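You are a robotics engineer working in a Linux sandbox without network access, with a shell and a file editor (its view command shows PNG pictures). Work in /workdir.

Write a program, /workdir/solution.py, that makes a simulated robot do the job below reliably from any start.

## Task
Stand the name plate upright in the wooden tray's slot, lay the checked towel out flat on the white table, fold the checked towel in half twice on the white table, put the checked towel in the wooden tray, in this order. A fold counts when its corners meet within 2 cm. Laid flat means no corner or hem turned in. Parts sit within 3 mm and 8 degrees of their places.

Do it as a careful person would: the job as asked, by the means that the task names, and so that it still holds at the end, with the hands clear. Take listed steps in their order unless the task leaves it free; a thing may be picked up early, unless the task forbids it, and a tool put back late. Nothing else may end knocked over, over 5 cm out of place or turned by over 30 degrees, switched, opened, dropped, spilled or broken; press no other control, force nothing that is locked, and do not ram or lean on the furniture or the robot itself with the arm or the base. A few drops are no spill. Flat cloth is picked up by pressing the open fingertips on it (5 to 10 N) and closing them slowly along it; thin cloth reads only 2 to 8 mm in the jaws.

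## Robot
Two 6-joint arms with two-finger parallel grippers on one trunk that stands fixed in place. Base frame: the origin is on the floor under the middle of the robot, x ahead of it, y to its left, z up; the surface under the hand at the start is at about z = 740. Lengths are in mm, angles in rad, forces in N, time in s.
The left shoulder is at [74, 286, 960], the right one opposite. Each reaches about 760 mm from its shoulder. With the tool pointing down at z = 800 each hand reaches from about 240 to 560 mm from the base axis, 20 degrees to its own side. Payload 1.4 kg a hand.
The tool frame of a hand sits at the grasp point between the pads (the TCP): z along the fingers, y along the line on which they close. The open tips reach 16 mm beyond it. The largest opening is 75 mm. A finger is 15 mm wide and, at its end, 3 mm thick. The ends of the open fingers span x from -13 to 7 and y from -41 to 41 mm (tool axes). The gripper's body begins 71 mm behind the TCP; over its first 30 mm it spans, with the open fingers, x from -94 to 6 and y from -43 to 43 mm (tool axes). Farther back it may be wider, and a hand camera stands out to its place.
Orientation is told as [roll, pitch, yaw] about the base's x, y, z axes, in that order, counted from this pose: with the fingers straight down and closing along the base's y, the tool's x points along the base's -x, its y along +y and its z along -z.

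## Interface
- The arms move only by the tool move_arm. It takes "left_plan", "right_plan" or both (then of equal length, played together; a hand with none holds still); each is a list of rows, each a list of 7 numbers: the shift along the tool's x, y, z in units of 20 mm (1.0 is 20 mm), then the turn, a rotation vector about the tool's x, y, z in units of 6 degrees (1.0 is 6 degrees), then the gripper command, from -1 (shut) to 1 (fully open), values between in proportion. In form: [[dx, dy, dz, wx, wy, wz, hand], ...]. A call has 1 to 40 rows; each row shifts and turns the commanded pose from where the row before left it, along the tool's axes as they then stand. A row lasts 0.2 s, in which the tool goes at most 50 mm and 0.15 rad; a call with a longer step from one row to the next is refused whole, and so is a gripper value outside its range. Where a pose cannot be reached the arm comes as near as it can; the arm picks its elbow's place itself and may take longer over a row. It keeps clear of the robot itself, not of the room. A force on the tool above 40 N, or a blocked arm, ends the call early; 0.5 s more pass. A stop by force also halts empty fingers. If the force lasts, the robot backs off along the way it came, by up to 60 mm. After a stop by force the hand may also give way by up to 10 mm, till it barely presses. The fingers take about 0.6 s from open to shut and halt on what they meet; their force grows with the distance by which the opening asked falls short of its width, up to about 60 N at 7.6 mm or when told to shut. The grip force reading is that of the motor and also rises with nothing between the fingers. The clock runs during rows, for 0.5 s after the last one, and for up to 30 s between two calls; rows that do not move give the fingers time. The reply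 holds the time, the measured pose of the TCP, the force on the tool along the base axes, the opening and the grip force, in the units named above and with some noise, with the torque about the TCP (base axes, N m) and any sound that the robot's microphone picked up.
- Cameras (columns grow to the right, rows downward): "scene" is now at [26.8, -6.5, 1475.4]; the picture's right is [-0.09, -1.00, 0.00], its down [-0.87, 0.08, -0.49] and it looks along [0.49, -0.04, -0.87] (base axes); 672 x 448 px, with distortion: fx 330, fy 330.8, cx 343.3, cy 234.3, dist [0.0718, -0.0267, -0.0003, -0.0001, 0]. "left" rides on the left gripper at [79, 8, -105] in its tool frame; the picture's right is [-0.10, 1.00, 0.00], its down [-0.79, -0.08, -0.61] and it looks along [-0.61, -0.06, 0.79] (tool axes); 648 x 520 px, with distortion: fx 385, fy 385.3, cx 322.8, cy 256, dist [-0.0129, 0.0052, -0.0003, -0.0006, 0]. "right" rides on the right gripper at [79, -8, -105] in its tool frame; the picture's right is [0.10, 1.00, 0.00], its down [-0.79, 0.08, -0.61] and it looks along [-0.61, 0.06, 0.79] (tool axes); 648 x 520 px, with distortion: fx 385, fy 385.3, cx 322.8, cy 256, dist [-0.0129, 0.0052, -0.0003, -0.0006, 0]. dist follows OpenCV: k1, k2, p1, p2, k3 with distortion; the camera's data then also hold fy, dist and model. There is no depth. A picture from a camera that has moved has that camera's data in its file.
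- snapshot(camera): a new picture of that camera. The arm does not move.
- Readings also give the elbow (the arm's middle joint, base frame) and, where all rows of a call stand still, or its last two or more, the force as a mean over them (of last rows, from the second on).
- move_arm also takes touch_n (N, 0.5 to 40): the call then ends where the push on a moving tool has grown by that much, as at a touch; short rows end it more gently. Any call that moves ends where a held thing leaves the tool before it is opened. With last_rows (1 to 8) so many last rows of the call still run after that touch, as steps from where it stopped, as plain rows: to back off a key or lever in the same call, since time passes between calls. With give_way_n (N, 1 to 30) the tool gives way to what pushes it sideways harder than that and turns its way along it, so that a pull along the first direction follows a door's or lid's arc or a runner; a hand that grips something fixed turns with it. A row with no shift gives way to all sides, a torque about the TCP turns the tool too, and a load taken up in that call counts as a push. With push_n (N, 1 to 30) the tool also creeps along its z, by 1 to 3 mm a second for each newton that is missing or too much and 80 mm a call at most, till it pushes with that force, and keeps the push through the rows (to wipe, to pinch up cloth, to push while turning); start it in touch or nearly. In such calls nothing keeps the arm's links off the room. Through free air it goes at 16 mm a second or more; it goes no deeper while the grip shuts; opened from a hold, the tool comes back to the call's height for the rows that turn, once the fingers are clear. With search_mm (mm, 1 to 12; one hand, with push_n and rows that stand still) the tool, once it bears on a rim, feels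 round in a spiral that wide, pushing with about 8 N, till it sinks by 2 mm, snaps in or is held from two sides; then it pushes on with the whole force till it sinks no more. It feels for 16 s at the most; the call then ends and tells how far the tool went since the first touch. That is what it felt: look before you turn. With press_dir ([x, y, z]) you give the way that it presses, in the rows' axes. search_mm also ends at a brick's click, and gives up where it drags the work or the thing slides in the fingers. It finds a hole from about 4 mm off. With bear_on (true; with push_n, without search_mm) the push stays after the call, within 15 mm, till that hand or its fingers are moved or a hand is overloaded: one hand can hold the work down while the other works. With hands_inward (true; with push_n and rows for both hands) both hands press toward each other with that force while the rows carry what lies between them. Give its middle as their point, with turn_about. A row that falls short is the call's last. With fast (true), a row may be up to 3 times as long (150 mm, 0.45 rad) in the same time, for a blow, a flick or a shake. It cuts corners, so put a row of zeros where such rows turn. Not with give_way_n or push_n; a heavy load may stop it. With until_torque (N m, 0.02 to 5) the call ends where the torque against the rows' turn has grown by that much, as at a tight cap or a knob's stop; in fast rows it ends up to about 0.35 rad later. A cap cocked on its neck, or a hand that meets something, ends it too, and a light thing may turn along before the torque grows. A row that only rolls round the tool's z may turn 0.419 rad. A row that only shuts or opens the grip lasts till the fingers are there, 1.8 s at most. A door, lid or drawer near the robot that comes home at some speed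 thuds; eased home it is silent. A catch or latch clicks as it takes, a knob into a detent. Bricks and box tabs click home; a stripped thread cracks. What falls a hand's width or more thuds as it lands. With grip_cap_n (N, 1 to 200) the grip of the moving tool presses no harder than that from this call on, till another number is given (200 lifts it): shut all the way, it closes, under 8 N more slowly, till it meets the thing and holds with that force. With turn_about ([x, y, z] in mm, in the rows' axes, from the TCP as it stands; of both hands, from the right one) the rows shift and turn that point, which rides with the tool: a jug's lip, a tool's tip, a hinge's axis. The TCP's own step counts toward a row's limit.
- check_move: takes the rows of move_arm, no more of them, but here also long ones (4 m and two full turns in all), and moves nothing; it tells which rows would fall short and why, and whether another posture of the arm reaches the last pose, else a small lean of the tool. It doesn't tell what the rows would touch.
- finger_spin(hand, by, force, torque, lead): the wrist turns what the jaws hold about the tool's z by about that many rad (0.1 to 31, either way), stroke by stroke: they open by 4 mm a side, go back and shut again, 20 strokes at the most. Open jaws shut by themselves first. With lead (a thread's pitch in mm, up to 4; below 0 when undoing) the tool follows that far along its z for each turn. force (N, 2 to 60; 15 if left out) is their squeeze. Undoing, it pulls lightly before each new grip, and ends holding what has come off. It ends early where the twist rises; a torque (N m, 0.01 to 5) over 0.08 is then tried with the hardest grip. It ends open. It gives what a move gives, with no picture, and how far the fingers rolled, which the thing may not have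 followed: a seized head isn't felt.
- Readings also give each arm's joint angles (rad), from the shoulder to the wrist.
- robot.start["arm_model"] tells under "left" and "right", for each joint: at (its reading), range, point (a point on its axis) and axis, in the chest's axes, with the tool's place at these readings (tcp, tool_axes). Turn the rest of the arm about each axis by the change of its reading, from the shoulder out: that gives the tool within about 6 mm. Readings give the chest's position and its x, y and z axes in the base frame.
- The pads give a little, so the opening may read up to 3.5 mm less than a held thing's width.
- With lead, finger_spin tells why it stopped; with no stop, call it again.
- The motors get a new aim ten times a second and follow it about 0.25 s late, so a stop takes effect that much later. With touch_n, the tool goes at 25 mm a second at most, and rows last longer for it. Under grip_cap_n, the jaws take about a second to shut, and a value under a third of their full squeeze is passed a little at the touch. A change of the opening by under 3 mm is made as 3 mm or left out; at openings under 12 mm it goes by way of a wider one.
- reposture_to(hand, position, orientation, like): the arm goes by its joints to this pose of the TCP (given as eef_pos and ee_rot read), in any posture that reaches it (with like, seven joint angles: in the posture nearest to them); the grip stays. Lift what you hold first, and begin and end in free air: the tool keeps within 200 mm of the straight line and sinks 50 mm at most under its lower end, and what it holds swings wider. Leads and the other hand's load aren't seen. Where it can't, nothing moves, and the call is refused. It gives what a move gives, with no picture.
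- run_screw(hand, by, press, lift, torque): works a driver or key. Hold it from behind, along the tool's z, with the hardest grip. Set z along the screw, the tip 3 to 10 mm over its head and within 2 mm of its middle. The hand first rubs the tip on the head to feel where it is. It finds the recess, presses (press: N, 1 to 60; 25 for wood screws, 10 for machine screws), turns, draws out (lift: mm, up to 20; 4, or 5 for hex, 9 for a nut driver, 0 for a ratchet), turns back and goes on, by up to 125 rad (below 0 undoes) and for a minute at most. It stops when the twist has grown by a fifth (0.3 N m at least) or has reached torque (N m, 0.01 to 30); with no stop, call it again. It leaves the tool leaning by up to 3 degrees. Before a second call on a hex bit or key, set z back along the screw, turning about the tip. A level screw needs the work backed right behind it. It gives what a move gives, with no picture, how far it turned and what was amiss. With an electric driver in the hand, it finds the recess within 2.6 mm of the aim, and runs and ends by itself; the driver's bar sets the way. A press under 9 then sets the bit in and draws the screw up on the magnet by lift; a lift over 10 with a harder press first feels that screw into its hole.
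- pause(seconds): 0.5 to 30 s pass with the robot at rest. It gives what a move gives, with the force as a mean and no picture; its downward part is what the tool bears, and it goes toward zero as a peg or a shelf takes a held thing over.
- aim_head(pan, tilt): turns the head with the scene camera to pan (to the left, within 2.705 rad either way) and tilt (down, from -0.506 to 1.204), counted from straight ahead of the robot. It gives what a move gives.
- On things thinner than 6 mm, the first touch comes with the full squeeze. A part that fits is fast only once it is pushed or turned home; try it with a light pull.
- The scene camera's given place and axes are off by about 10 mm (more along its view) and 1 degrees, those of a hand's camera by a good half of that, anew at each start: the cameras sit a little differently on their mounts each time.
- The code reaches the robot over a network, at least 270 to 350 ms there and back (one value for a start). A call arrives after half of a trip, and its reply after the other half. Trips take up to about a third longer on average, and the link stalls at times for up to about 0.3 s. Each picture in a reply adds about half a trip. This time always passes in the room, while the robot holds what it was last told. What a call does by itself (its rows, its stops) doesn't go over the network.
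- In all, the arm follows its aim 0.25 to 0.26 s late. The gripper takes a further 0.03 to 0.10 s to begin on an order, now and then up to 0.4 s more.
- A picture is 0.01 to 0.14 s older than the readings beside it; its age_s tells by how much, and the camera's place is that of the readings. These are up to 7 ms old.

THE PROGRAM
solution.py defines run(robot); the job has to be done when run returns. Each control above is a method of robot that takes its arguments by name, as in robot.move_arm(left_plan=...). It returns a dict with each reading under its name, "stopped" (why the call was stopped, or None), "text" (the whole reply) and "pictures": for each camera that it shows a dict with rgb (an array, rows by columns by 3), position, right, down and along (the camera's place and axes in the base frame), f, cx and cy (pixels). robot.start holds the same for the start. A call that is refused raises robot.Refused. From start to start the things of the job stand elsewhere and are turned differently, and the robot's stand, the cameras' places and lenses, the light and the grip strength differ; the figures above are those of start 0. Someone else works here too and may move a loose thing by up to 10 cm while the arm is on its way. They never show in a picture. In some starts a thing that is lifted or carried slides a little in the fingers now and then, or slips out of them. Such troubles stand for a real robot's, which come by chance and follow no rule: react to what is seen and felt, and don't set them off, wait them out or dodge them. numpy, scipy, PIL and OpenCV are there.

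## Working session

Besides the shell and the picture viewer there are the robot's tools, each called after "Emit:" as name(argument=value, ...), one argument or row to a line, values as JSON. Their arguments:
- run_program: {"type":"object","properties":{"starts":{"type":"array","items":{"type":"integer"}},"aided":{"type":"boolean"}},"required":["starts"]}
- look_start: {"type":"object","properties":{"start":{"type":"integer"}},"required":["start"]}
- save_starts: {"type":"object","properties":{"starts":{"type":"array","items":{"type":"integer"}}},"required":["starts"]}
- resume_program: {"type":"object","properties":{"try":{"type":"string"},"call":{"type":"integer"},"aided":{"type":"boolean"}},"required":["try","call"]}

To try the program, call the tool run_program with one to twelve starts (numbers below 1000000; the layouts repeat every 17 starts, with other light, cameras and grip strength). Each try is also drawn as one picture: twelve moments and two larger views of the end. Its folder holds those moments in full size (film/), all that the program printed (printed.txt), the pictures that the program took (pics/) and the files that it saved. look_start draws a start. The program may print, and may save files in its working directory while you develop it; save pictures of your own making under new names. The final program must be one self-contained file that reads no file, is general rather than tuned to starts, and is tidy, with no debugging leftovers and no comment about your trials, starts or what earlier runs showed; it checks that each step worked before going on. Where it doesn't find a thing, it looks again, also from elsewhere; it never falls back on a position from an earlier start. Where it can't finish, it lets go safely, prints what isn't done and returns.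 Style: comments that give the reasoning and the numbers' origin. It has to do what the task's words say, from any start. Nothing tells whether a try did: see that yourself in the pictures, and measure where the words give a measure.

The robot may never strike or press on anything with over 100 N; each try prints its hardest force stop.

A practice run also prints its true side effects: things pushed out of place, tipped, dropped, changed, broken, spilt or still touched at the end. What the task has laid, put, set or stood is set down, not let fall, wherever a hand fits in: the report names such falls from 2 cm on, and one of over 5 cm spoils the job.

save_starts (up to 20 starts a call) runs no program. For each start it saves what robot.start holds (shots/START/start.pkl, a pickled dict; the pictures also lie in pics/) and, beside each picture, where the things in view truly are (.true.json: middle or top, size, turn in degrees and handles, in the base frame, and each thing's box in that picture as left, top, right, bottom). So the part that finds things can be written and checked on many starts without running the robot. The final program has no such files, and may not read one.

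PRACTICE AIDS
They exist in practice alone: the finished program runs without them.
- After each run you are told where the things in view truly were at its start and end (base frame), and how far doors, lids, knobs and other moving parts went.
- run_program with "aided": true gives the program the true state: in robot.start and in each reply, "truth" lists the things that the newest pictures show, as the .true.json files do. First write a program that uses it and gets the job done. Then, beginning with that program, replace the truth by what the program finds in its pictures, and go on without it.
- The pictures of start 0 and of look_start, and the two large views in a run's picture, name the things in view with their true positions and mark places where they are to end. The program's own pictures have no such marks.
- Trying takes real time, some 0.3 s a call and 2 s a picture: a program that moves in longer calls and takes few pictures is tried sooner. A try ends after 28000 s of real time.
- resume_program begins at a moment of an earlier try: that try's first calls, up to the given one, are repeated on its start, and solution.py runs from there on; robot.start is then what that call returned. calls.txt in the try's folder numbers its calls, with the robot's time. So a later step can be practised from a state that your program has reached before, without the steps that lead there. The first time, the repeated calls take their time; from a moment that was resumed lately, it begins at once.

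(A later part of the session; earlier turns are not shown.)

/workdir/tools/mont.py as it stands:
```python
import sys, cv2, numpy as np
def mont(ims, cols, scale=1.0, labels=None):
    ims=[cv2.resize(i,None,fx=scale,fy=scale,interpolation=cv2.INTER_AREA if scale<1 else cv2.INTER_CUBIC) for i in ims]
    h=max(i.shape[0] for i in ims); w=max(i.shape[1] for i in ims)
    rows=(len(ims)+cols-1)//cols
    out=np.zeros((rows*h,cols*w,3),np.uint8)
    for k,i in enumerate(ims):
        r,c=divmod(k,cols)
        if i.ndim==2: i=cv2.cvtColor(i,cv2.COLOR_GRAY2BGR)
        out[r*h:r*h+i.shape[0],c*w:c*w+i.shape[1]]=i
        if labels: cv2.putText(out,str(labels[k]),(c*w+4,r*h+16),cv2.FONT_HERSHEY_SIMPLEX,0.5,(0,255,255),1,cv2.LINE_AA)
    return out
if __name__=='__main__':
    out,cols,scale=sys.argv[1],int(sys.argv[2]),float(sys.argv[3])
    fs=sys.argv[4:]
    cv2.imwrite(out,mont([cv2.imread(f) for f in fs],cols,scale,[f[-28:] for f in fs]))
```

View /workdir/tmp/a.png

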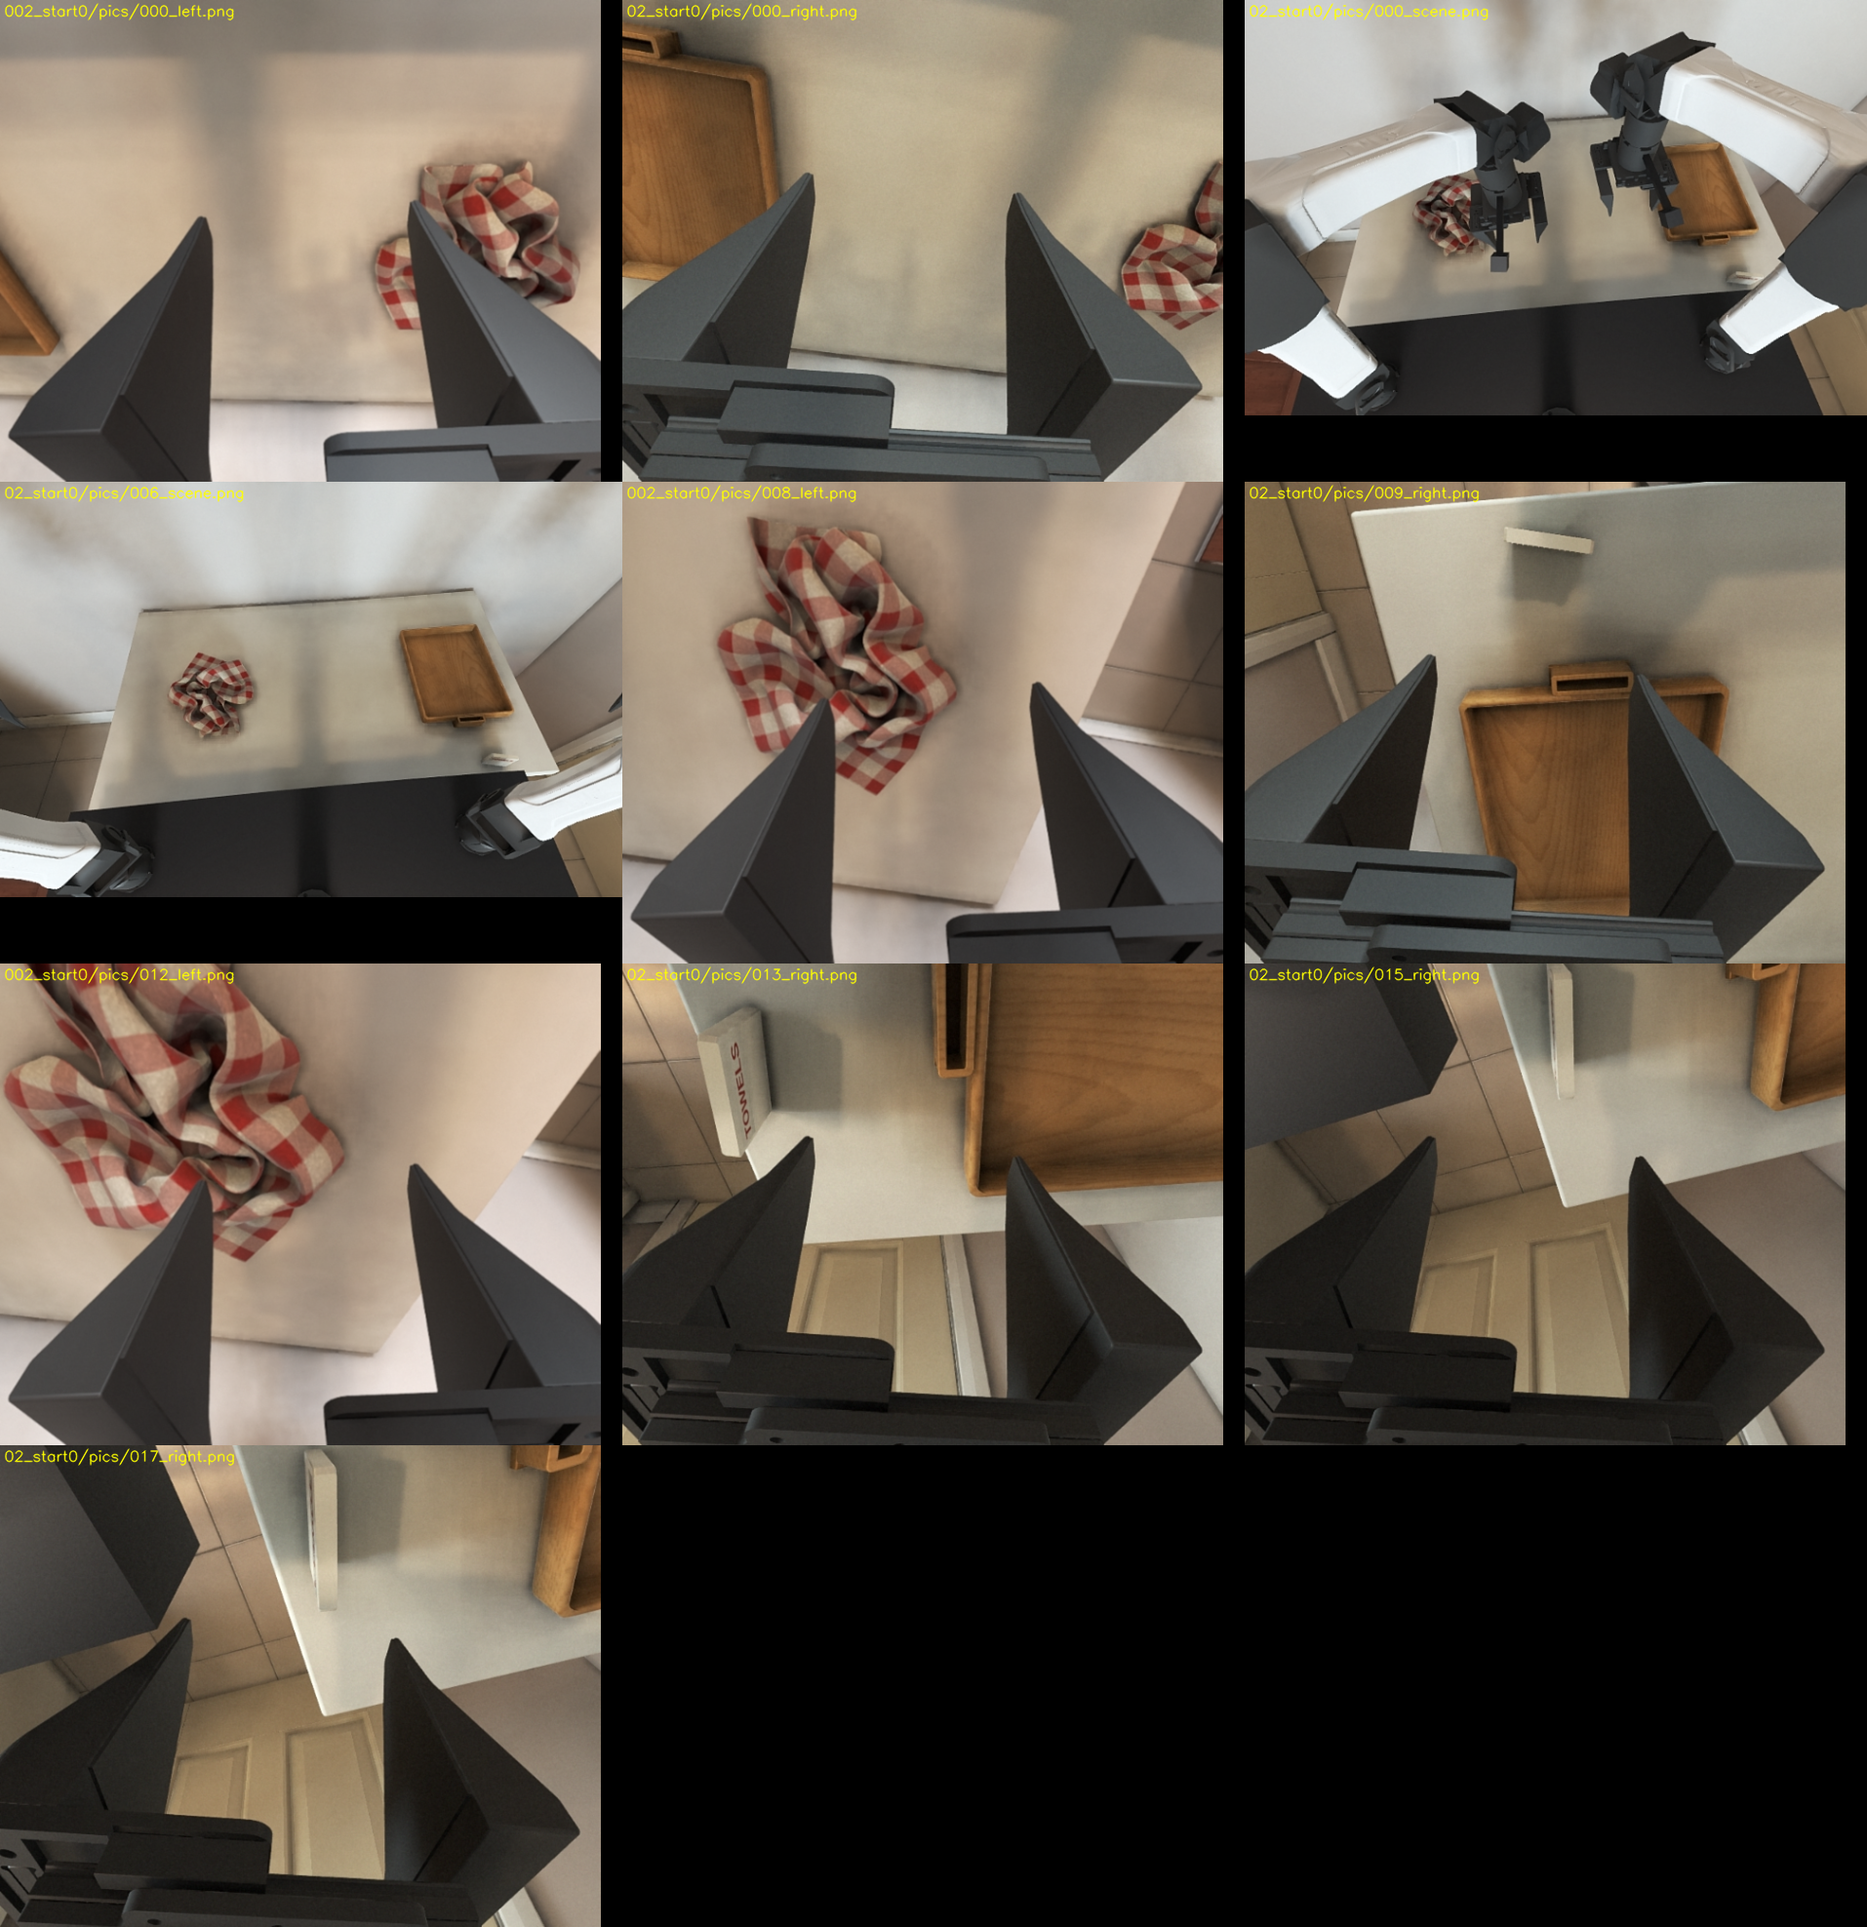

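```bash
cd /workdir; cat > tools/geo.py <<'E'
import numpy as np, cv2, json, pickle
from scipy.spatial.transform import Rotation as Ro
np.set_printoptions(precision=2,suppress=True,linewidth=200)
def cam(f):
    d=json.load(open(f.replace('.png','.json')))
    K=np.array([[d['f'],0,d['cx']],[0,d['fy'],d['cy']],[0,0,1]])
    R=np.array([d['right'],d['down'],d['along']]).T
    return K,np.array(d['dist'],float),R,np.array(d['position'])
def onz(c,uv,z):
    K,D,R,p=c
    n=cv2.undistortPoints(np.array(uv,float).reshape(-1,1,2),K,D).reshape(-1,2)
    r=np.c_[n,np.ones(len(n))]@R.T
    return p+r*((z-p[2])/r[:,2])[:,None]
def proj(c,P):
    K,D,R,p=c
    return cv2.projectPoints((np.array(P,float).reshape(-1,3)-p)@R,np.zeros(3),np.zeros(3),K,D)[0].reshape(-1,2)
E
python3 -c "
import sys; sys.path.insert(0,'tools')
from geo import *
c=cam('runs/002_start0/pics/006_scene.png')
for z in (740,850,893): print(z,onz(c,[[76,356],[565,313],[300,337]],z))
print(proj(c,[[185,-590,740],[775,-590,740],[775,480,740],[185,480,740]]))
d=pickle.load(open('shots/0/start.pkl','rb'))
for h in ('left','right'):
    m=d['arm_model'][h]; P=np.array(m['point']);A=np.array(m['axis']);T=np.array(m['tool_axes'])
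    print(np.linalg.norm(P[3]-P[1]),np.linalg.norm(P[4]-P[3]))
    W=P[6]+A[6]*((P[5]-P[6])@A[6]); print(W,np.linalg.norm(W-P[4]),T@(np.array(m['tcp'])-W),T.T@(np.array(m['tcp'])-W))
"
python3 -c "
import cv2
i=cv2.imread('runs/002_start0/pics/006_scene.png'); cv2.imwrite('tmp/a.png',cv2.resize(i,None,fx=2.2,fy=2.2,interpolation=cv2.INTER_CUBIC))"
```

```text
740 [[ 200.35  528.45  740.  ]
 [ 194.68 -511.07  740.  ]
 [ 191.24   72.56  740.  ]]
850 [[ 174.39  448.41  850.  ]
 [ 169.57 -435.61  850.  ]
 [ 166.64   60.72  850.  ]]
893 [[ 164.25  417.13  893.  ]
 [ 159.75 -406.11  893.  ]
 [ 157.03   56.09  893.  ]]
[[603.22 314.66]
 [511.48 123.29]
 [153.82 146.72]
 [ 99.01 361.28]]
263.98350327245834 252.25960834029695
[311.24  54.38 164.09] 74.01017309467564 [ 44.     0.04 166.29] [ 42.47   0.04 166.69]
264.0120830568177 252.23403814711452
[ 336.7  -160.96  202.42] 73.98103710548973 [ 44.     0.07 166.32] [ 44.     0.07 166.32]
```

View /workdir/tmp/a.png

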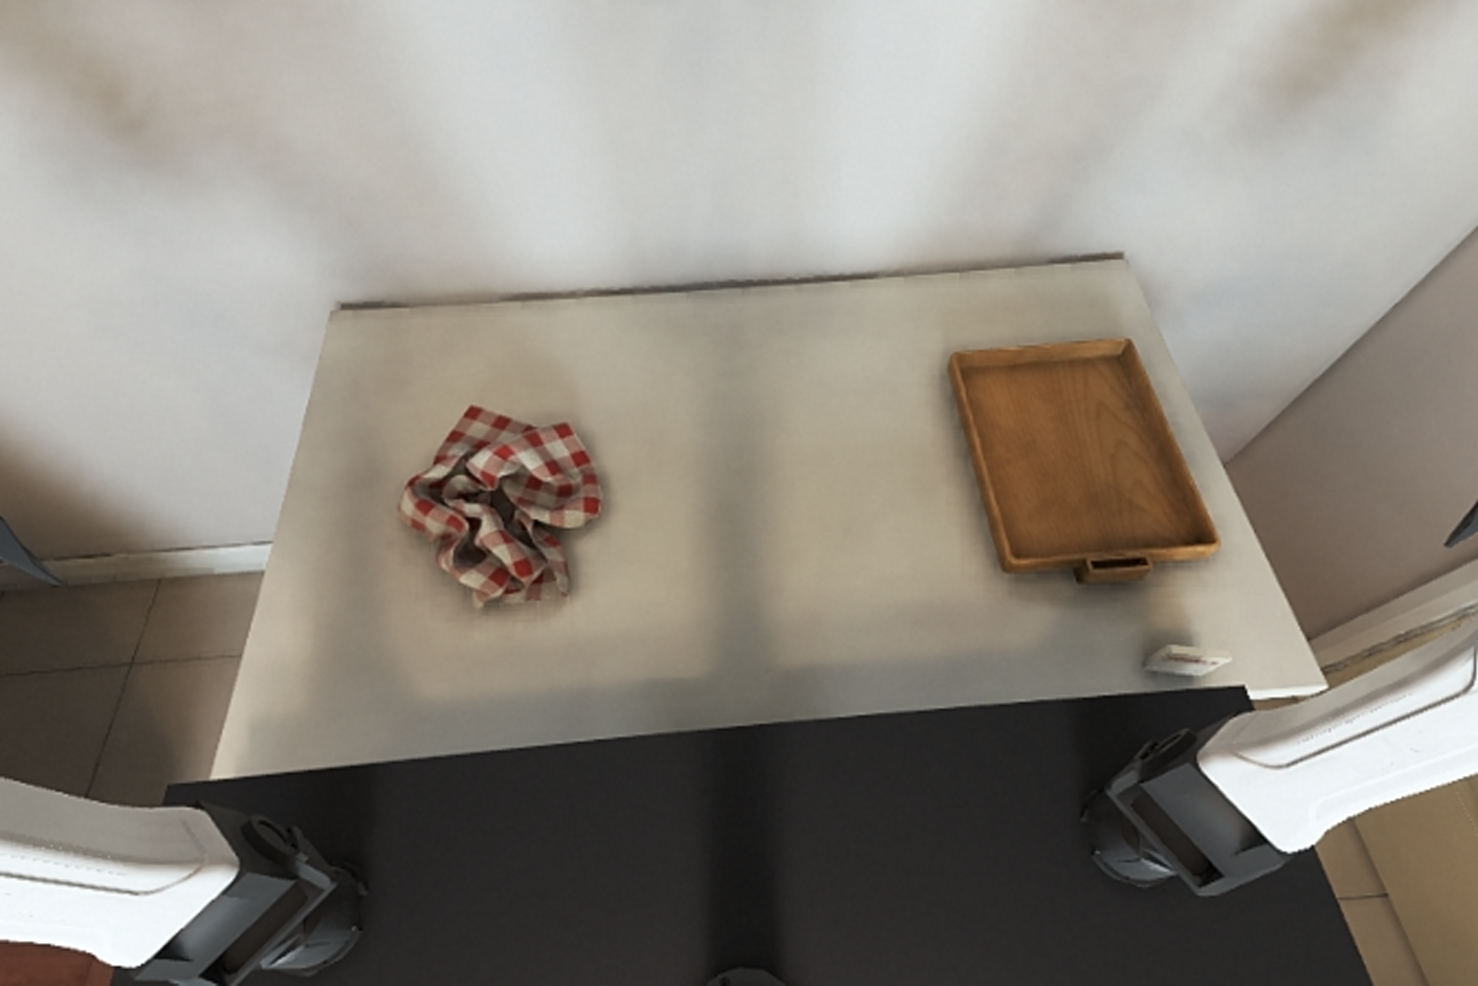

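View /workdir/runs/002_start0/film.png

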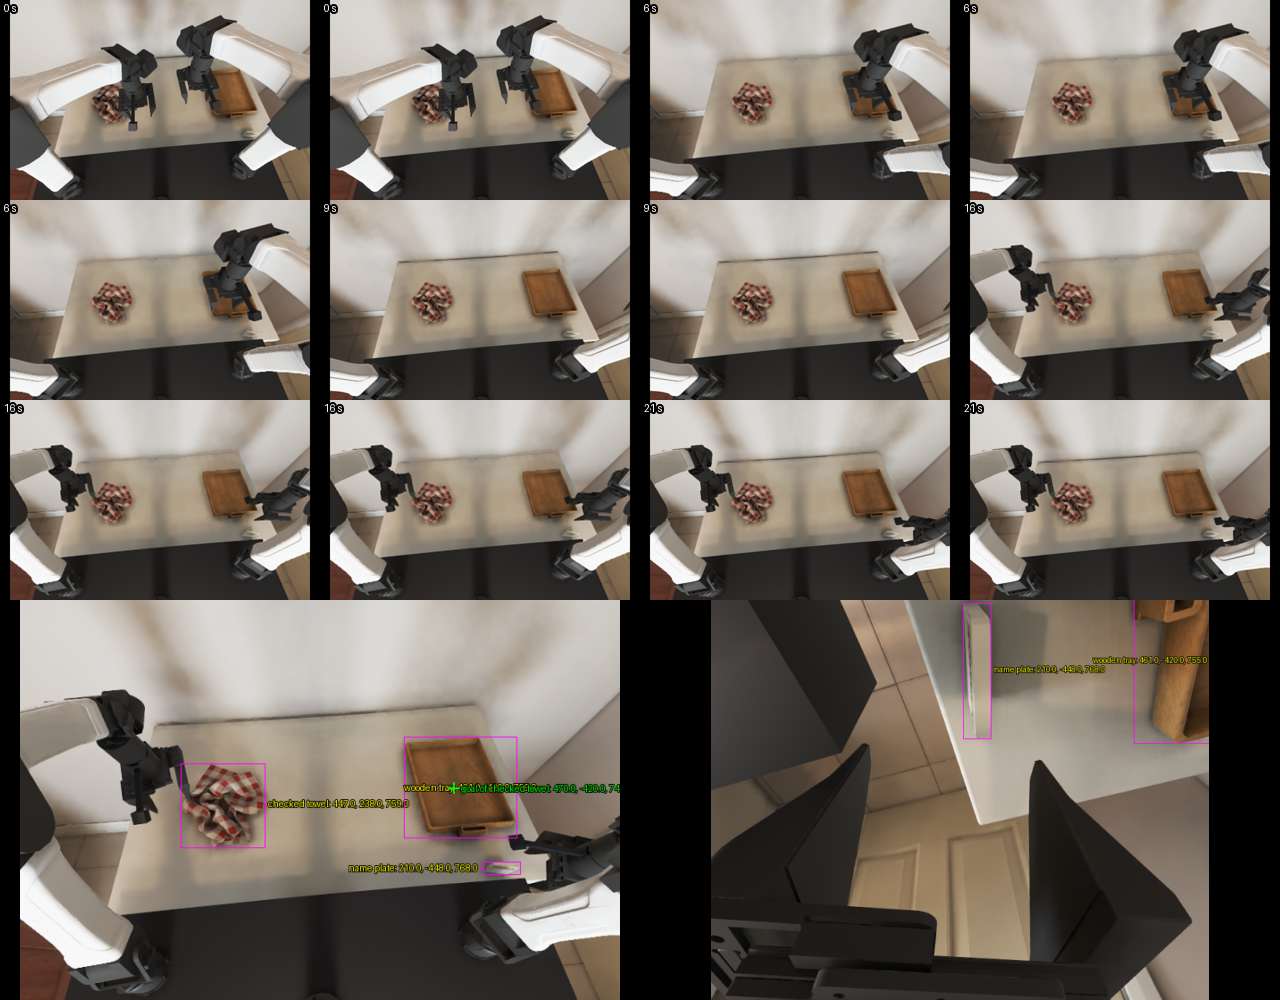

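```bash
cd /workdir; mkdir -p src; cat > src/a_core.py <<'E'
import numpy as np
import cv2
from scipy import ndimage, optimize
from scipy.spatial.transform import Rotation

HANDS = ("left", "right")
SIDE = {"left": 1.0, "right": -1.0}
OTHER = {"left": "right", "right": "left"}
UP = np.array([0.0, 0.0, 1.0])
TABLE_Z = 740.0                       # given height of the work surface
TIP = 16.0                            # the fingertips reach this far beyond the TCP
DOWN = np.diag([-1.0, 1.0, -1.0])     # tool axes at roll = pitch = yaw = 0


class Trouble(Exception):
    """A step cannot be done."""


# ---------------------------------------------------------------- geometry

def vec(*v):
    return np.array(v, float)


def norm(v):
    return float(np.linalg.norm(v))


def unit(v):
    return np.asarray(v, float) / max(norm(v), 1e-9)


def at_height(p, z):
    return vec(p[0], p[1], z)


def heading(v):
    return float(np.arctan2(v[1], v[0]))


def along(angle):
    return vec(np.cos(angle), np.sin(angle), 0.0)


def wrap(angle, period=2 * np.pi):
    return (angle + period / 2) % period - period / 2


def rot(v):
    return Rotation.from_rotvec(v).as_matrix()


def rotvec(R):
    return Rotation.from_matrix(R).as_rotvec()


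def tool_down(yaw, lean=0.0, roll=0.0):
    """Fingers down with the hand camera looking toward yaw; lean swings the fingertips
    that way (about the closing line), roll swings them to the left of it."""
    return rot(UP * yaw) @ rot(vec(0, -lean, 0)) @ rot(vec(roll, 0, 0)) @ DOWN


# ---------------------------------------------------------------- arm kinematics

class Arm:
    """Closed-form kinematics; the lengths and limits are taken from the robot's arm_model.
    Joints here: azimuth, shoulder, elbow, wrist pitch, wrist side tilt, roll."""

    def __init__(self, model, chest):
        point, axis = np.array(model["point"]) + chest, np.array(model["axis"])
        at, limits = np.array(model["at"]), np.array(model["range"])
        self.base = at_height(point[0], point[1][2])
        self.offset = norm(point[1] - self.base)
        self.upper, self.fore = norm(point[3] - point[1]), norm(point[4] - point[3])
        self.crank = at[1] + at[3] - np.arccos((point[4] - point[3])[2] / self.fore)
        wrist = point[6] + axis[6] * ((point[5] - point[6]) @ axis[6])
        self.link = norm(wrist - point[4])
        self.tcp = np.array(model["tool_axes"]) @ (np.array(model["tcp"]) + chest - wrist)
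        self.limits = np.array([[-2.5, 2.5], limits[1], limits[3], limits[4],
                                limits[5] - np.pi / 2, limits[6]])

    def points(self, q):
        """Shoulder, elbow, wrist pitch joint and wrist centre."""
        out = along(q[0])
        pts = [self.base + self.offset * out]
        for length, a in ((self.upper, q[1]), (self.fore, q[1] + q[2] - self.crank),
                          (self.link, q[1] + q[2] + q[3])):
            pts.append(pts[-1] + length * (out * np.sin(a) + UP * np.cos(a)))
        return pts

    def pose(self, q):
        R = rot(UP * q[0]) @ Rotation.from_euler("YXZ", [q[1] + q[2] + q[3], q[4], q[5]]).as_matrix()
        return self.points(q)[3] + R @ self.tcp, R

    def joints(self, p, R):
        """The elbow-up solution, or None beyond the arm's length."""
        w = p - R @ self.tcp - self.base
        azimuth = heading(w)
        c, s = np.cos(azimuth), np.sin(azimuth)
        M = np.array([[c, s, 0], [-s, c, 0], [0, 0, 1]]) @ R
        pitch = np.arctan2(M[0, 2], M[2, 2]) % (2 * np.pi)
        side, roll = -np.arcsin(np.clip(M[1, 2], -1, 1)), np.arctan2(M[1, 0], M[1, 1])
        r = np.hypot(w[0], w[1]) - self.offset - self.link * np.sin(pitch)
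        z = w[2] - self.link * np.cos(pitch)
        bend = (r * r + z * z - self.upper ** 2 - self.fore ** 2) / (2 * self.upper * self.fore)
        if abs(bend) >= 1:
            return None
        bend = np.arccos(bend)
        shoulder = np.arctan2(r, z) - np.arctan2(self.fore * np.sin(bend), self.upper + self.fore * np.cos(bend))
        elbow = bend + self.crank
        return vec(azimuth, shoulder, elbow, pitch - shoulder - elbow, side, roll)

    def margin(self, p, R):
        """Rad left to the nearest joint limit; a nearly straight elbow counts as one."""
        q = self.joints(p, R)
        if q is None:
            return -1.0
        return float(min((q - self.limits[:, 0]).min(), (self.limits[:, 1] - q).min(),
                         q[2] - self.crank - 0.3))


# ---------------------------------------------------------------- cameras

class View:
    """A picture with the pinhole model of its camera (R: right, down, along as columns)."""

    def __init__(self, picture):
        self.rgb = np.ascontiguousarray(picture["rgb"][:, :, :3]).astype(np.uint8)
        self.K = np.array([[picture["f"], 0, picture["cx"]],
                           [0, picture.get("fy", picture["f"]), picture["cy"]], [0, 0, 1.0]])
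        self.dist = np.array(picture.get("dist", np.zeros(5)), float)
        axes = np.array([picture["right"], picture["down"], picture["along"]], float).T
        self.R = Rotation.from_matrix(axes).as_matrix()
        self.p = np.array(picture["position"], float)

    def project(self, points):
        points = np.asarray(points, float)
        c = (points - self.p) @ self.R
        depth = np.maximum(c[..., 2], 1e-3)
        x, y = c[..., 0] / depth, c[..., 1] / depth
        r2 = np.minimum(x * x + y * y, 2.2)       # the lens polynomial holds only within the picture
        k1, k2, p1, p2, k3 = self.dist[:5]
        gain = 1 + r2 * (k1 + r2 * (k2 + r2 * k3))
        u = x * gain + 2 * p1 * x * y + p2 * (r2 + 2 * x * x)
        v = y * gain + p1 * (r2 + 2 * y * y) + 2 * p2 * x * y
        return np.stack([self.K[0, 0] * u + self.K[0, 2], self.K[1, 1] * v + self.K[1, 2]], -1)

    def rays(self, pixels):
        pixels = np.asarray(pixels, float)
        flat = cv2.undistortPoints(pixels.reshape(-1, 1, 2), self.K, self.dist).reshape(-1, 2)
        d = np.c_[flat, np.ones(len(flat))] @ self.R.T
        return (d / np.linalg.norm(d, axis=1, keepdims=True)).reshape(pixels.shape[:-1] + (3,))

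    def on_level(self, pixels, z):
        d = self.rays(pixels)
        return self.p + d * ((z - self.p[2]) / np.minimum(d[..., 2], -1e-3))[..., None]


# ---------------------------------------------------------------- motion

ROW_MM, ROW_RAD = 20.0, np.radians(6.0)      # the units of a move_arm row
OPEN_MM = 75.0


class Body:
    """Moves the arms to poses in the base frame. Rows are always reckoned from the measured
    pose, so a stop or a sag never leaves a lasting offset."""

    def __init__(self, robot):
        self.robot, self.now = robot, robot.start
        chest = np.array(self.now["chest position"], float)
        self.arm = {h: Arm(robot.start["arm_model"][h], chest) for h in HANDS}
        self.grip = {h: 1.0 for h in HANDS}

    def pose(self, hand):
        R = Rotation.from_euler("xyz", self.now[hand + "_ee_rot"]).as_matrix() @ DOWN
        return np.array(self.now[hand + "_eef_pos"], float), R

    def width(self, hand):
        return float(self.now[hand + "_grip_width"])

    def look(self, camera):
        return View(self.robot.snapshot(camera=camera)["pictures"][camera])

    def play(self, paths, **options):
        """paths: for each hand a list of (position, axes, grip), one for each row."""
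        count = max(len(path) for path in paths.values())
        plans = {}
        for hand, path in paths.items():
            p0, R0 = self.pose(hand)
            rows = []
            for p, R, grip in list(path) + [path[-1]] * (count - len(path)):
                row = np.r_[R0.T @ (p - p0) / ROW_MM, rotvec(R0.T @ R) / ROW_RAD, grip]
                rows.append([float(x) for x in row])
                p0, R0 = p, R
            plans[hand] = rows
        for first in range(0, count, 40):
            part = {hand + "_plan": rows[first:first + 40] for hand, rows in plans.items()}
            self.now = self.robot.move_arm(**part, **options)
            for hand in plans:
                self.grip[hand] = part[hand + "_plan"][-1][6]
            if self.now["stopped"]:
                break
        return self.now["stopped"]

    def route(self, hand, start, goal, count, by_joints):
        """count poses from start to goal, on a straight line or evenly in the joints."""
        arm = self.arm[hand]
        steps = np.arange(1, count + 1) / count
        if by_joints:
            q0, q1 = arm.joints(*start), arm.joints(*goal)
            if q0 is not None and q1 is not None:
                return [arm.pose(q0 + s * (q1 - q0)) for s in steps]
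        turn = rotvec(start[1].T @ goal[1])
        return [(start[0] + s * (goal[0] - start[0]), start[1] @ rot(s * turn)) for s in steps]

    def move(self, goals, step=40.0, by_joints=False, grip=None, rest=0, **options):
        """goals: for each hand a pose or a list of poses, passed together, at step mm a row."""
        goals = {h: g if isinstance(g, list) else [g] for h, g in goals.items()}
        last = {h: self.pose(h) for h in goals}
        paths = {h: [] for h in goals}
        for k in range(max(len(g) for g in goals.values())):
            ends = {h: g[min(k, len(g) - 1)] for h, g in goals.items()}
            count = 1
            while True:
                legs = {h: self.route(h, last[h], ends[h], count, by_joints) for h in goals}
                over = max(max(norm(b[0] - a[0]) / step, norm(rotvec(a[1].T @ b[1])) / 0.14)
                           for h, leg in legs.items() for a, b in zip([last[h]] + leg, leg))
                if over <= 1.0:
                    break
                count = max(count + 1, int(count * over))
            for h, leg in legs.items():
                paths[h] += [(p, R, self.grip[h] if grip is None else grip) for p, R in leg]
            last = ends
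        return self.play({h: path + path[-1:] * rest for h, path in paths.items()}, **options)

    def jaws(self, hands, grip, rows=4, rest=2, **options):
        """Brings the fingers to grip over that many rows while the arms stand still."""
        paths = {}
        for hand in hands:
            values = list(np.linspace(self.grip[hand], grip, rows + 1)[1:]) + [grip] * rest
            paths[hand] = [(*self.pose(hand), g) for g in values]
        return self.play(paths, **options)


def opening(mm):
    """The gripper command for that opening."""
    return 2.0 * mm / OPEN_MM - 1.0
E
cat > src/dev.py <<'E'


# ---- development aids
import time as _time, pickle as _pickle
np.set_printoptions(precision=1, suppress=True, linewidth=220)
rad = np.radians


class Spy:
    def __init__(self, robot, verbose=True):
        self._r = robot; self.start = robot.start; self.Refused = robot.Refused; self.n = 0; self.truth = robot.start.get('truth'); self.v = verbose
        self.log = []
        self.last = robot.start

    def __getattr__(self, name):
        f = getattr(self._r, name)
        def call(**k):
            t0 = _time.time()
            r = f(**k); self.n += 1
            if r.get('truth'): self.truth = r['truth']
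            if 'left_eef_pos' in r: self.last = r
            if name == 'snapshot':
                rec = dict(pic=r['pictures'][k['camera']], truth=r.get('truth'), cam=k['camera'], state={a: b for a, b in self.last.items() if a not in ('pictures', 'text', 'truth', 'arm_model')})
                rec['pic'] = dict(rec['pic']); rec['png'] = cv2.imencode('.png', rec['pic'].pop('rgb')[:, :, ::-1])[1].tobytes()
                _pickle.dump(rec, open('s%03d_%s.pkl' % (self.n, k['camera']), 'wb'))
                if self.v: print('#%d snap %s' % (self.n, k['camera']))
            elif name == 'move_arm' and self.v:
                s = ''
                for h in HANDS:
                    if h + '_plan' in k:
                        s += ' %s n%d p%s r%s F%s w%.1f g%.0f' % (h[0], len(k[h + '_plan']), np.array(r[h + '_eef_pos']), np.degrees(r[h + '_ee_rot']), np.array(r[h + '_wrist_force']), r[h + '_grip_width'], r[h + '_grip_force'])
                extra = [l for l in r['text'].split('\n') if not l.startswith(('time', 'left_', 'right_', 'left joints', 'right joints', 'chest', 'head'))]
                print('#%d t%.1f%s %s %s real %.1f' % (self.n, r['time'], s, r['stopped'] or '', extra or '', _time.time() - t0))
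            return r
        return call

    def thing(self, name):
        for t in self.truth or []:
            if t['name'] == name: return t
E
cat > tools/pk.py <<'E'
import sys,pickle,glob,cv2,numpy as np
sys.path.insert(0,'/workdir/tools')
from mont import mont
def load(f):
    r=pickle.load(open(f,'rb')); r['pic']['rgb']=cv2.imdecode(np.frombuffer(r['png'],np.uint8),1)[:,:,::-1].copy(); return r
def thing(r,name):
    for t in r['truth'] or []:
        if t['name']==name: return t
if __name__=='__main__':
    out,cols,scale=sys.argv[1],int(sys.argv[2]),float(sys.argv[3]); fs=sys.argv[4:]
    cv2.imwrite(out,mont([load(f)['pic']['rgb'][:,:,::-1].copy() for f in fs],cols,scale,[f[5:][-34:-4] for f in fs]))
E
cat > exp.py <<'E'
def run(robot):
    robot=Spy(robot); b=Body(robot)
    def tw():
        t=robot.thing('checked towel'); print('   towel',t and (t['own_corners'],t['lies_open'],t['top_z']))
    b.move({'left':(vec(300,450,980),tool_down(rad(30))),'right':(vec(200,-560,980),tool_down(rad(-50)))},by_joints=True)
    c=vec(608,287,740)+vec(-22,0,0)
    R=tool_down(0,rad(20))
    print(b.arm['left'].margin(c+UP*16,R))
    b.move({'left':(c+UP*70,R)},by_joints=True,grip=opening(45))
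    b.look('left')
    b.move({'left':(c+UP*0,R)},step=10,touch_n=5)
    b.look('left')
    b.jaws(['left'],-1,rows=8,rest=3,push_n=7)
    b.look('left')
    p,_=b.pose('left')
    b.move({'left':(p+UP*80,R)},step=20)
    b.look('left'); b.look('scene'); tw()
    b.move({'left':(vec(520,100,1280),tool_down(rad(-25),rad(75)))},by_joints=True,rest=5)
    b.look('left'); b.look('scene'); tw()
    b.move({'right':(vec(350,-250,980),tool_down(rad(60),rad(50)))},by_joints=True,rest=5)
    b.look('right'); tw()
E
cat src/a_core.py src/dev.py exp.py > solution.py
```

```text
(no output)
```

Emit:
run_program(
  starts=[0],
  aided=true,
)

```text
start 0: the program ran to its end; ended at 31 s after 15 calls; force stops 0; side effects: none; picture: runs/003_start0/film.png
truly, at the start (base frame, mm): name plate middle [210.0, -448.0, 768.0], turned -102.0 degrees; checked towel middle [447.0, 238.0, 759.0], its own corners [[408.0, 245.0, 741.0], [339.0, 164.0, 770.0], [445.0, 144.0, 741.0], [608.0, 287.0, 741.0]], 30% lying open; white table top [480.0, -55.0, 740.0], turned -90.0 degrees; linen tray top [470.0, -420.0, 746.0], turned -90.0 degrees; wooden tray middle [461.0, -420.0, 755.0], turned -90.0 degrees
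truly, at the end (base frame, mm): name plate middle [210.0, -448.0, 768.0], turned -102.0 degrees; checked towel middle [452.0, 237.0, 758.0], its own corners [[407.0, 245.0, 741.0], [340.0, 163.0, 770.0], [445.0, 144.0, 741.0], [635.0, 277.0, 741.0]], 33% lying open; white table top [480.0, -55.0, 740.0], turned -90.0 degrees; linen tray top [470.0, -420.0, 746.0], turned -90.0 degrees; wooden tray middle [461.0, -420.0, 755.0], turned -90.0 degrees
#1 t3.1 l n12 p[301.  450.  978.2] r[ 0.1  0.1 30. ] F[3.7 1.7 0.4] w74.9 g0 r n12 p[ 199.7 -557.1  981.2] r[ -0.1  -0.3 -49.8] F[-0.6  2.2 -0.3] w74.9 g0   real 1.6
0.5836810608126852
#2 t6.2 l n11 p[582.5 285.9 811.5] r[  0.  -19.8  -0.1] F[-7.5 -0.8  1.1] w44.8 g0   real 1.5
#3 snap left
#4 t9.8 l n8 p[587.9 286.5 765.7] r[ -0.1 -20.1   0. ] F[-1.1  0.2 -0.7] w44.8 g0 stopped in row 7 (left hand): the force on the tool changed by as much as was asked; the commanded pose now lies on the row's line, as far along as the tool got ["stopped in row 7 (left hand): the force on the tool changed by as much as was asked; the commanded pose now lies on the row's line, as far along as the tool got"] real 1.5
#5 snap left
#6 t16.2 l n11 p[619.  286.8 755.8] r[ -0.1 -23.8   0. ] F[-2.4 -0.1  7.4] w0.0 g46   real 8.5
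#7 snap left
#8 t18.5 l n4 p[608.5 286.8 806.8] r[  0.  -16.6  -0.1] F[-7.7  0.1 -0.4] w0.0 g45   real 2.0
#9 snap left
#10 snap scene
   towel ([[407.0, 245.0, 741.0], [340.0, 163.0, 770.0], [445.0, 144.0, 741.0], [635.0, 277.0, 741.0]], 0.33, 798.0)
#11 t24.2 l n19 p[ 525.3  102.3 1275.9] r[  0.  -74.5 -24.6] F[ 1.1 -0.9  2. ] w0.0 g47   real 2.5
#12 snap left
#13 snap scene
   towel ([[407.0, 245.0, 741.0], [340.0, 163.0, 770.0], [445.0, 144.0, 741.0], [635.0, 277.0, 741.0]], 0.33, 798.0)
#14 t30.0 r n20 p[ 350.5 -250.1  979.5] r[  0.5 -49.8  59.3] F[ 0.5 -1.8  0.1] w74.9 g0   real 2.3
#15 snap right
   towel ([[407.0, 245.0, 741.0], [340.0, 163.0, 770.0], [445.0, 144.0, 741.0], [635.0, 277.0, 741.0]], 0.33, 798.0)
```

```bash
cd /workdir; python3 tools/pk.py tmp/a.png 3 0.8 runs/003_start0/s*.pkl
```

```text
(no output)
```

View /workdir/tmp/a.png

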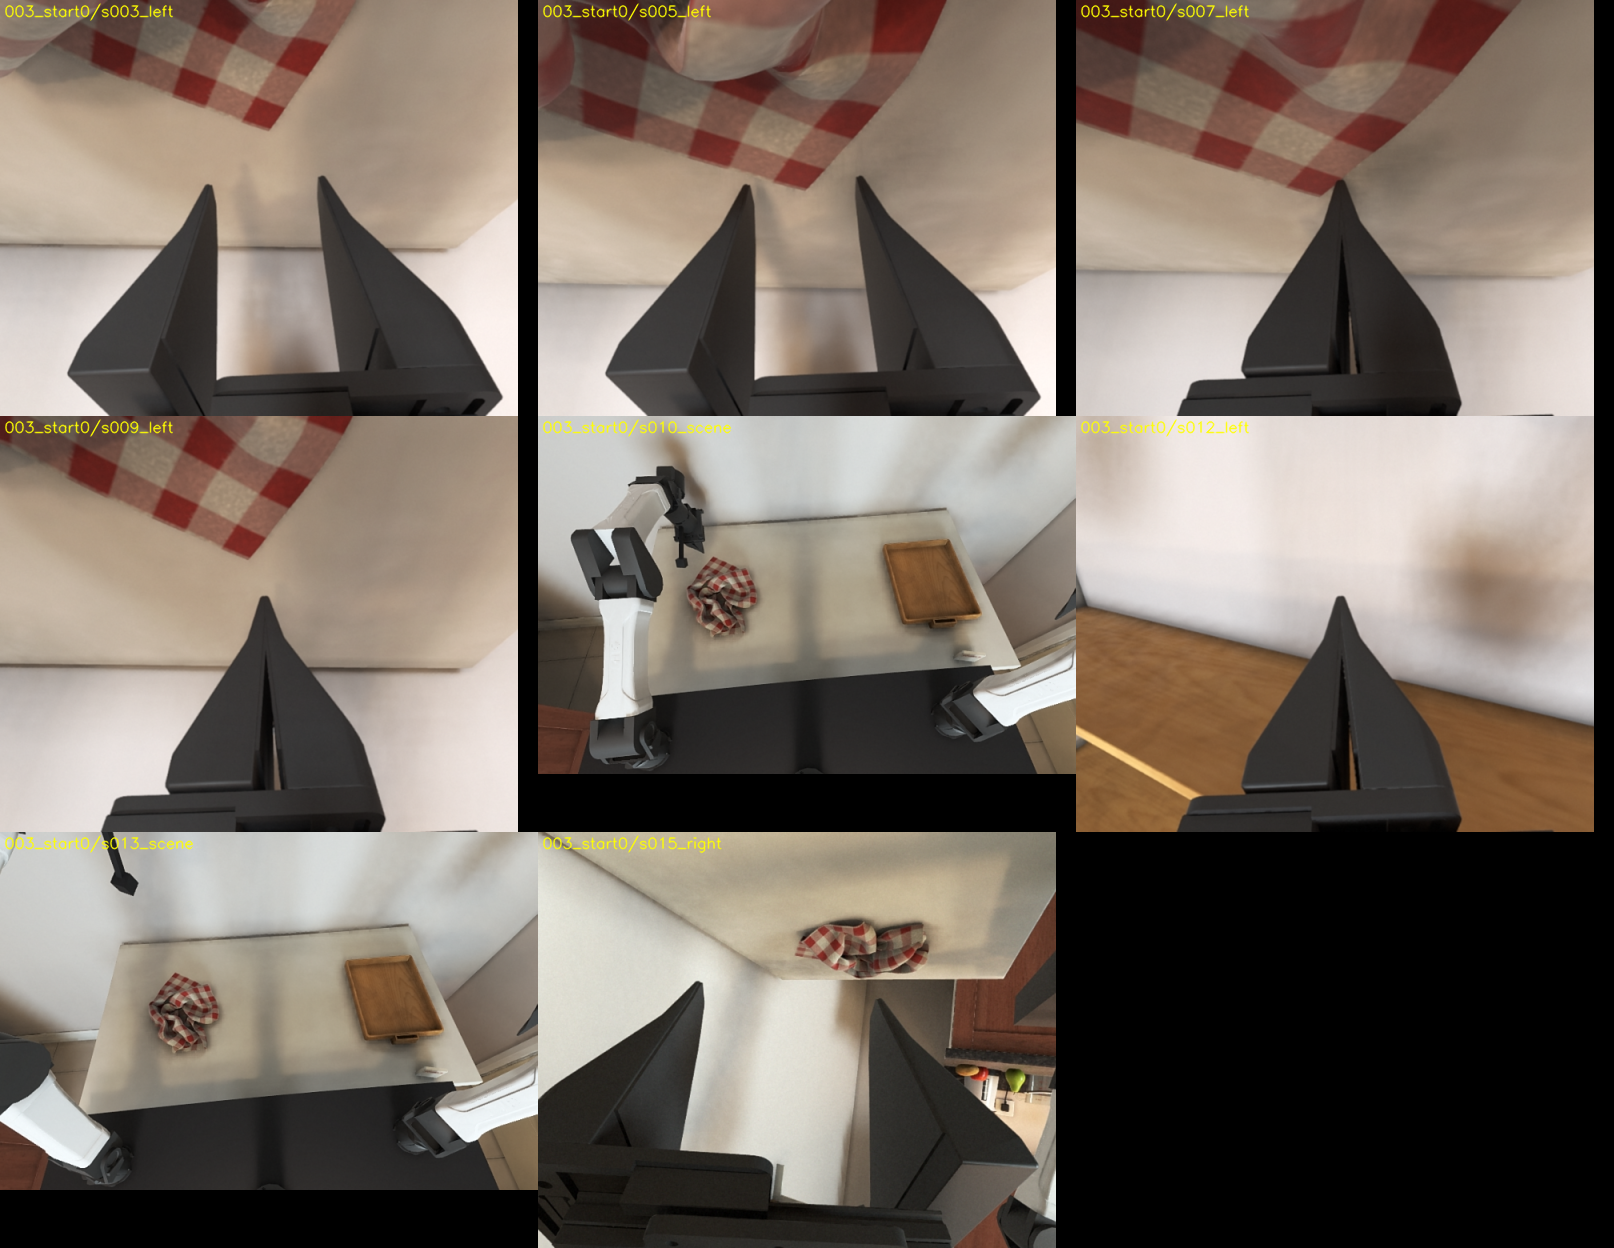

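```bash
cd /workdir; sed -i "s/if not l.startswith(('time',/if not l.startswith(('stopped', 'time',/; s/r\['stopped'\] or '', extra/(r['stopped'] or '')[:90], extra/" src/dev.py; cat > exp.py <<'E'
def run(robot):
    robot=Spy(robot); b=Body(robot)
    def tw():
        t=robot.thing('checked towel'); print('   towel',t and (t['own_corners'],t['lies_open'],t['top_z']))
    b.move({'left':(vec(300,450,980),tool_down(rad(30))),'right':(vec(350,-100,850),tool_down(rad(0)))},by_joints=True)
    # stiffness
    b.move({'right':(vec(350,-100,770),tool_down(0))},step=20)
    for k in range(8):
        robot.move_arm(right_plan=[[0,0,0.2,0,0,0,1],[0,0,0,0,0,0,1],[0,0,0,0,0,0,1]])
    b.now=robot.last
    b.move({'right':(vec(350,-100,900),tool_down(0))},step=20)
    b.move({'right':(vec(250,-350,980),tool_down(rad(30),rad(20)))},by_joints=True)
    robot.aim_head(pan=0,tilt=0.3); b.look('scene')
    robot.aim_head(pan=0,tilt=1.0)
    R=tool_down(0,rad(20))
    c=vec(608,287,740)+vec(-20,-3,0)-R[:,2]*TIP
    b.move({'left':(c+UP*50,R)},by_joints=True,grip=opening(45))
    b.move({'left':(c+UP*15,R)},step=10)
    b.look('left')
    b.move({'left':(c-UP*8,R)},step=6,rest=2)
    b.look('left')
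    b.jaws(['left'],-1,rows=8,rest=3)
    b.look('left')
    p,_=b.pose('left')
    b.move({'left':(p+UP*80,R)},step=20)
    b.look('left'); b.look('scene'); tw()
    b.move({'left':(vec(430,100,1230),tool_down(rad(-30),rad(65)))},by_joints=True,rest=5)
    b.look('left'); b.look('scene'); tw()
    b.move({'right':(vec(300,-200,980),tool_down(rad(60),rad(50)))},by_joints=True,rest=5)
    b.look('right'); tw()
E
cat src/a_core.py src/dev.py exp.py > solution.py
```

```text
(no output)
```

Emit:
run_program(
  starts=[0],
  aided=true,
)

```text
start 0: the program ran to its end; ended at 51 s after 30 calls; force stops 0; side effects: linen towel is still touched; picture: runs/004_start0/film.png
truly, at the start (base frame, mm): name plate middle [210.0, -448.0, 768.0], turned -102.0 degrees; checked towel middle [447.0, 238.0, 759.0], its own corners [[408.0, 245.0, 741.0], [339.0, 164.0, 770.0], [445.0, 144.0, 741.0], [608.0, 287.0, 741.0]], 30% lying open; white table top [480.0, -55.0, 740.0], turned -90.0 degrees; linen tray top [470.0, -420.0, 746.0], turned -90.0 degrees; wooden tray middle [461.0, -420.0, 755.0], turned -90.0 degrees
truly, at the end (base frame, mm): name plate middle [210.0, -448.0, 768.0], turned -102.0 degrees; checked towel middle [416.0, 109.0, 979.0], its own corners [[416.0, 64.0, 843.0], [386.0, 163.0, 741.0], [428.0, 139.0, 937.0], [454.0, 91.0, 1219.0]], 13% lying open; white table top [480.0, -55.0, 740.0], turned -90.0 degrees; wooden tray middle [461.0, -420.0, 755.0], turned -90.0 degrees
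#1 t3.1 l n12 p[301.4 449.4 977.9] r[ 0.3  0.2 30.1] F[ 2.1  0.6 -0.1] w74.9 g0 r n12 p[350.8 -99.7 852.6] r[ 0.5 -0.2  0.2] F[0.2 0.1 0.9] w74.9 g0   real 1.6
#2 t5.0 r n5 p[ 349.4 -100.   770.4] r[-0.1  0.   0.1] F[-0.3  0.1  0.7] w74.9 g0   real 0.9
#3 t6.4 r n3 p[ 348.9 -100.3  765.8] r[-0.2  0.1  0. ] F[0.3 0.8 0.1] w74.9 g0   real 0.7
#4 t7.9 r n3 p[349.4 -99.9 762. ] r[-0.1  0.   0. ] F[-0.7 -0.4  1.2] w74.9 g0   real 1.0
#5 t9.3 r n3 p[ 349.8 -100.1  758.2] r[-0.1  0.   0. ] F[-0.2 -0.3  0.2] w74.9 g0   real 0.6
#6 t10.7 r n3 p[ 350.  -100.1  757.7] r[-0.1  0.   0. ] F[-1.4 -1.5  2.6] w74.9 g0   real 0.7
#7 t12.2 r n3 p[ 349.8 -100.   757.4] r[-0.1  0.   0. ] F[-1.2 -1.7  5.4] w74.9 g0   real 0.7
#8 t13.6 r n3 p[ 349.9 -100.1  757. ] r[0.1 0.1 0. ] F[-0.8 -1.2  7.2] w74.9 g0   real 1.1
#9 t15.1 r n3 p[349.5 -99.7 756.5] r[0.3 0.2 0.1] F[-2.2 -3.2  9.6] w74.9 g0   real 0.7
#10 t16.5 r n3 p[349.5 -99.6 756.2] r[0.5 0.4 0.2] F[-2.6 -3.1 10.9] w74.9 g0   real 0.7
#11 t19.0 r n8 p[ 347.7 -100.7  877.3] r[-0.7  0.4 -0.4] F[-0.9 -0.4 -0.9] w74.9 g0   real 1.1
#12 t22.0 r n10 p[ 252.3 -347.7  982.3] r[ -0.8 -20.2  30.4] F[ 2.9 -0.1  1.6] w74.9 g0   real 1.7
#14 snap scene
#16 t29.2 l n11 p[577.2 284.  812.2] r[ -0.3 -20.1   0. ] F[-0.8  0.2  0.3] w44.8 g0   real 1.5
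#17 t31.1 l n5 p[584.7 283.4 768.7] r[ -0.2 -20.   -0.2] F[-4.4  0.6  0.1] w44.8 g0   real 1.2
#18 snap left
#19 t33.6 l n6 p[587.2 283.3 756.4] r[  0.1 -20.7   0.1] F[ 1.  -1.   5.2] w44.8 g0   real 1.5
#20 snap left
#21 t38.4 l n11 p[591.7 283.3 756.7] r[  0.1 -21.8   0.2] F[-2.3  0.3  1.8] w1.9 g60   real 6.8
#22 snap left
#23 t40.6 l n4 p[583.7 284.  820.7] r[  0.3 -17.9   0.1] F[ 3.3  0.  -1.2] w1.9 g60   real 3.4
#24 snap left
#25 snap scene
   towel ([[407.0, 245.0, 742.0], [340.0, 160.0, 771.0], [445.0, 144.0, 741.0], [597.0, 292.0, 791.0]], 0.29, 820.0)
#26 t46.1 l n18 p[ 430.3  103.2 1230.4] r[  0.1 -64.8 -29.6] F[ 1.7 -0.3  0.8] w1.9 g61   real 10.9
#27 snap left
#28 snap scene
   towel ([[446.0, 65.0, 842.0], [353.0, 145.0, 742.0], [420.0, 143.0, 938.0], [454.0, 91.0, 1219.0]], 0.14, 1230.0)
#29 t50.2 r n11 p[ 299.5 -199.7  980.9] r[  0.  -49.9  59.6] F[ 1.2 -0.7 -0.1] w74.9 g0   real 5.4
#30 snap right
   towel ([[412.0, 62.0, 843.0], [387.0, 163.0, 741.0], [427.0, 136.0, 937.0], [454.0, 91.0, 1219.0]], 0.13, 1230.0)
```

```bash
cd /workdir; D=$(ls -d runs/* | tail -1); python3 tools/pk.py tmp/a.png 3 0.8 $D/s*.pkl
```

```text
(no output)
```

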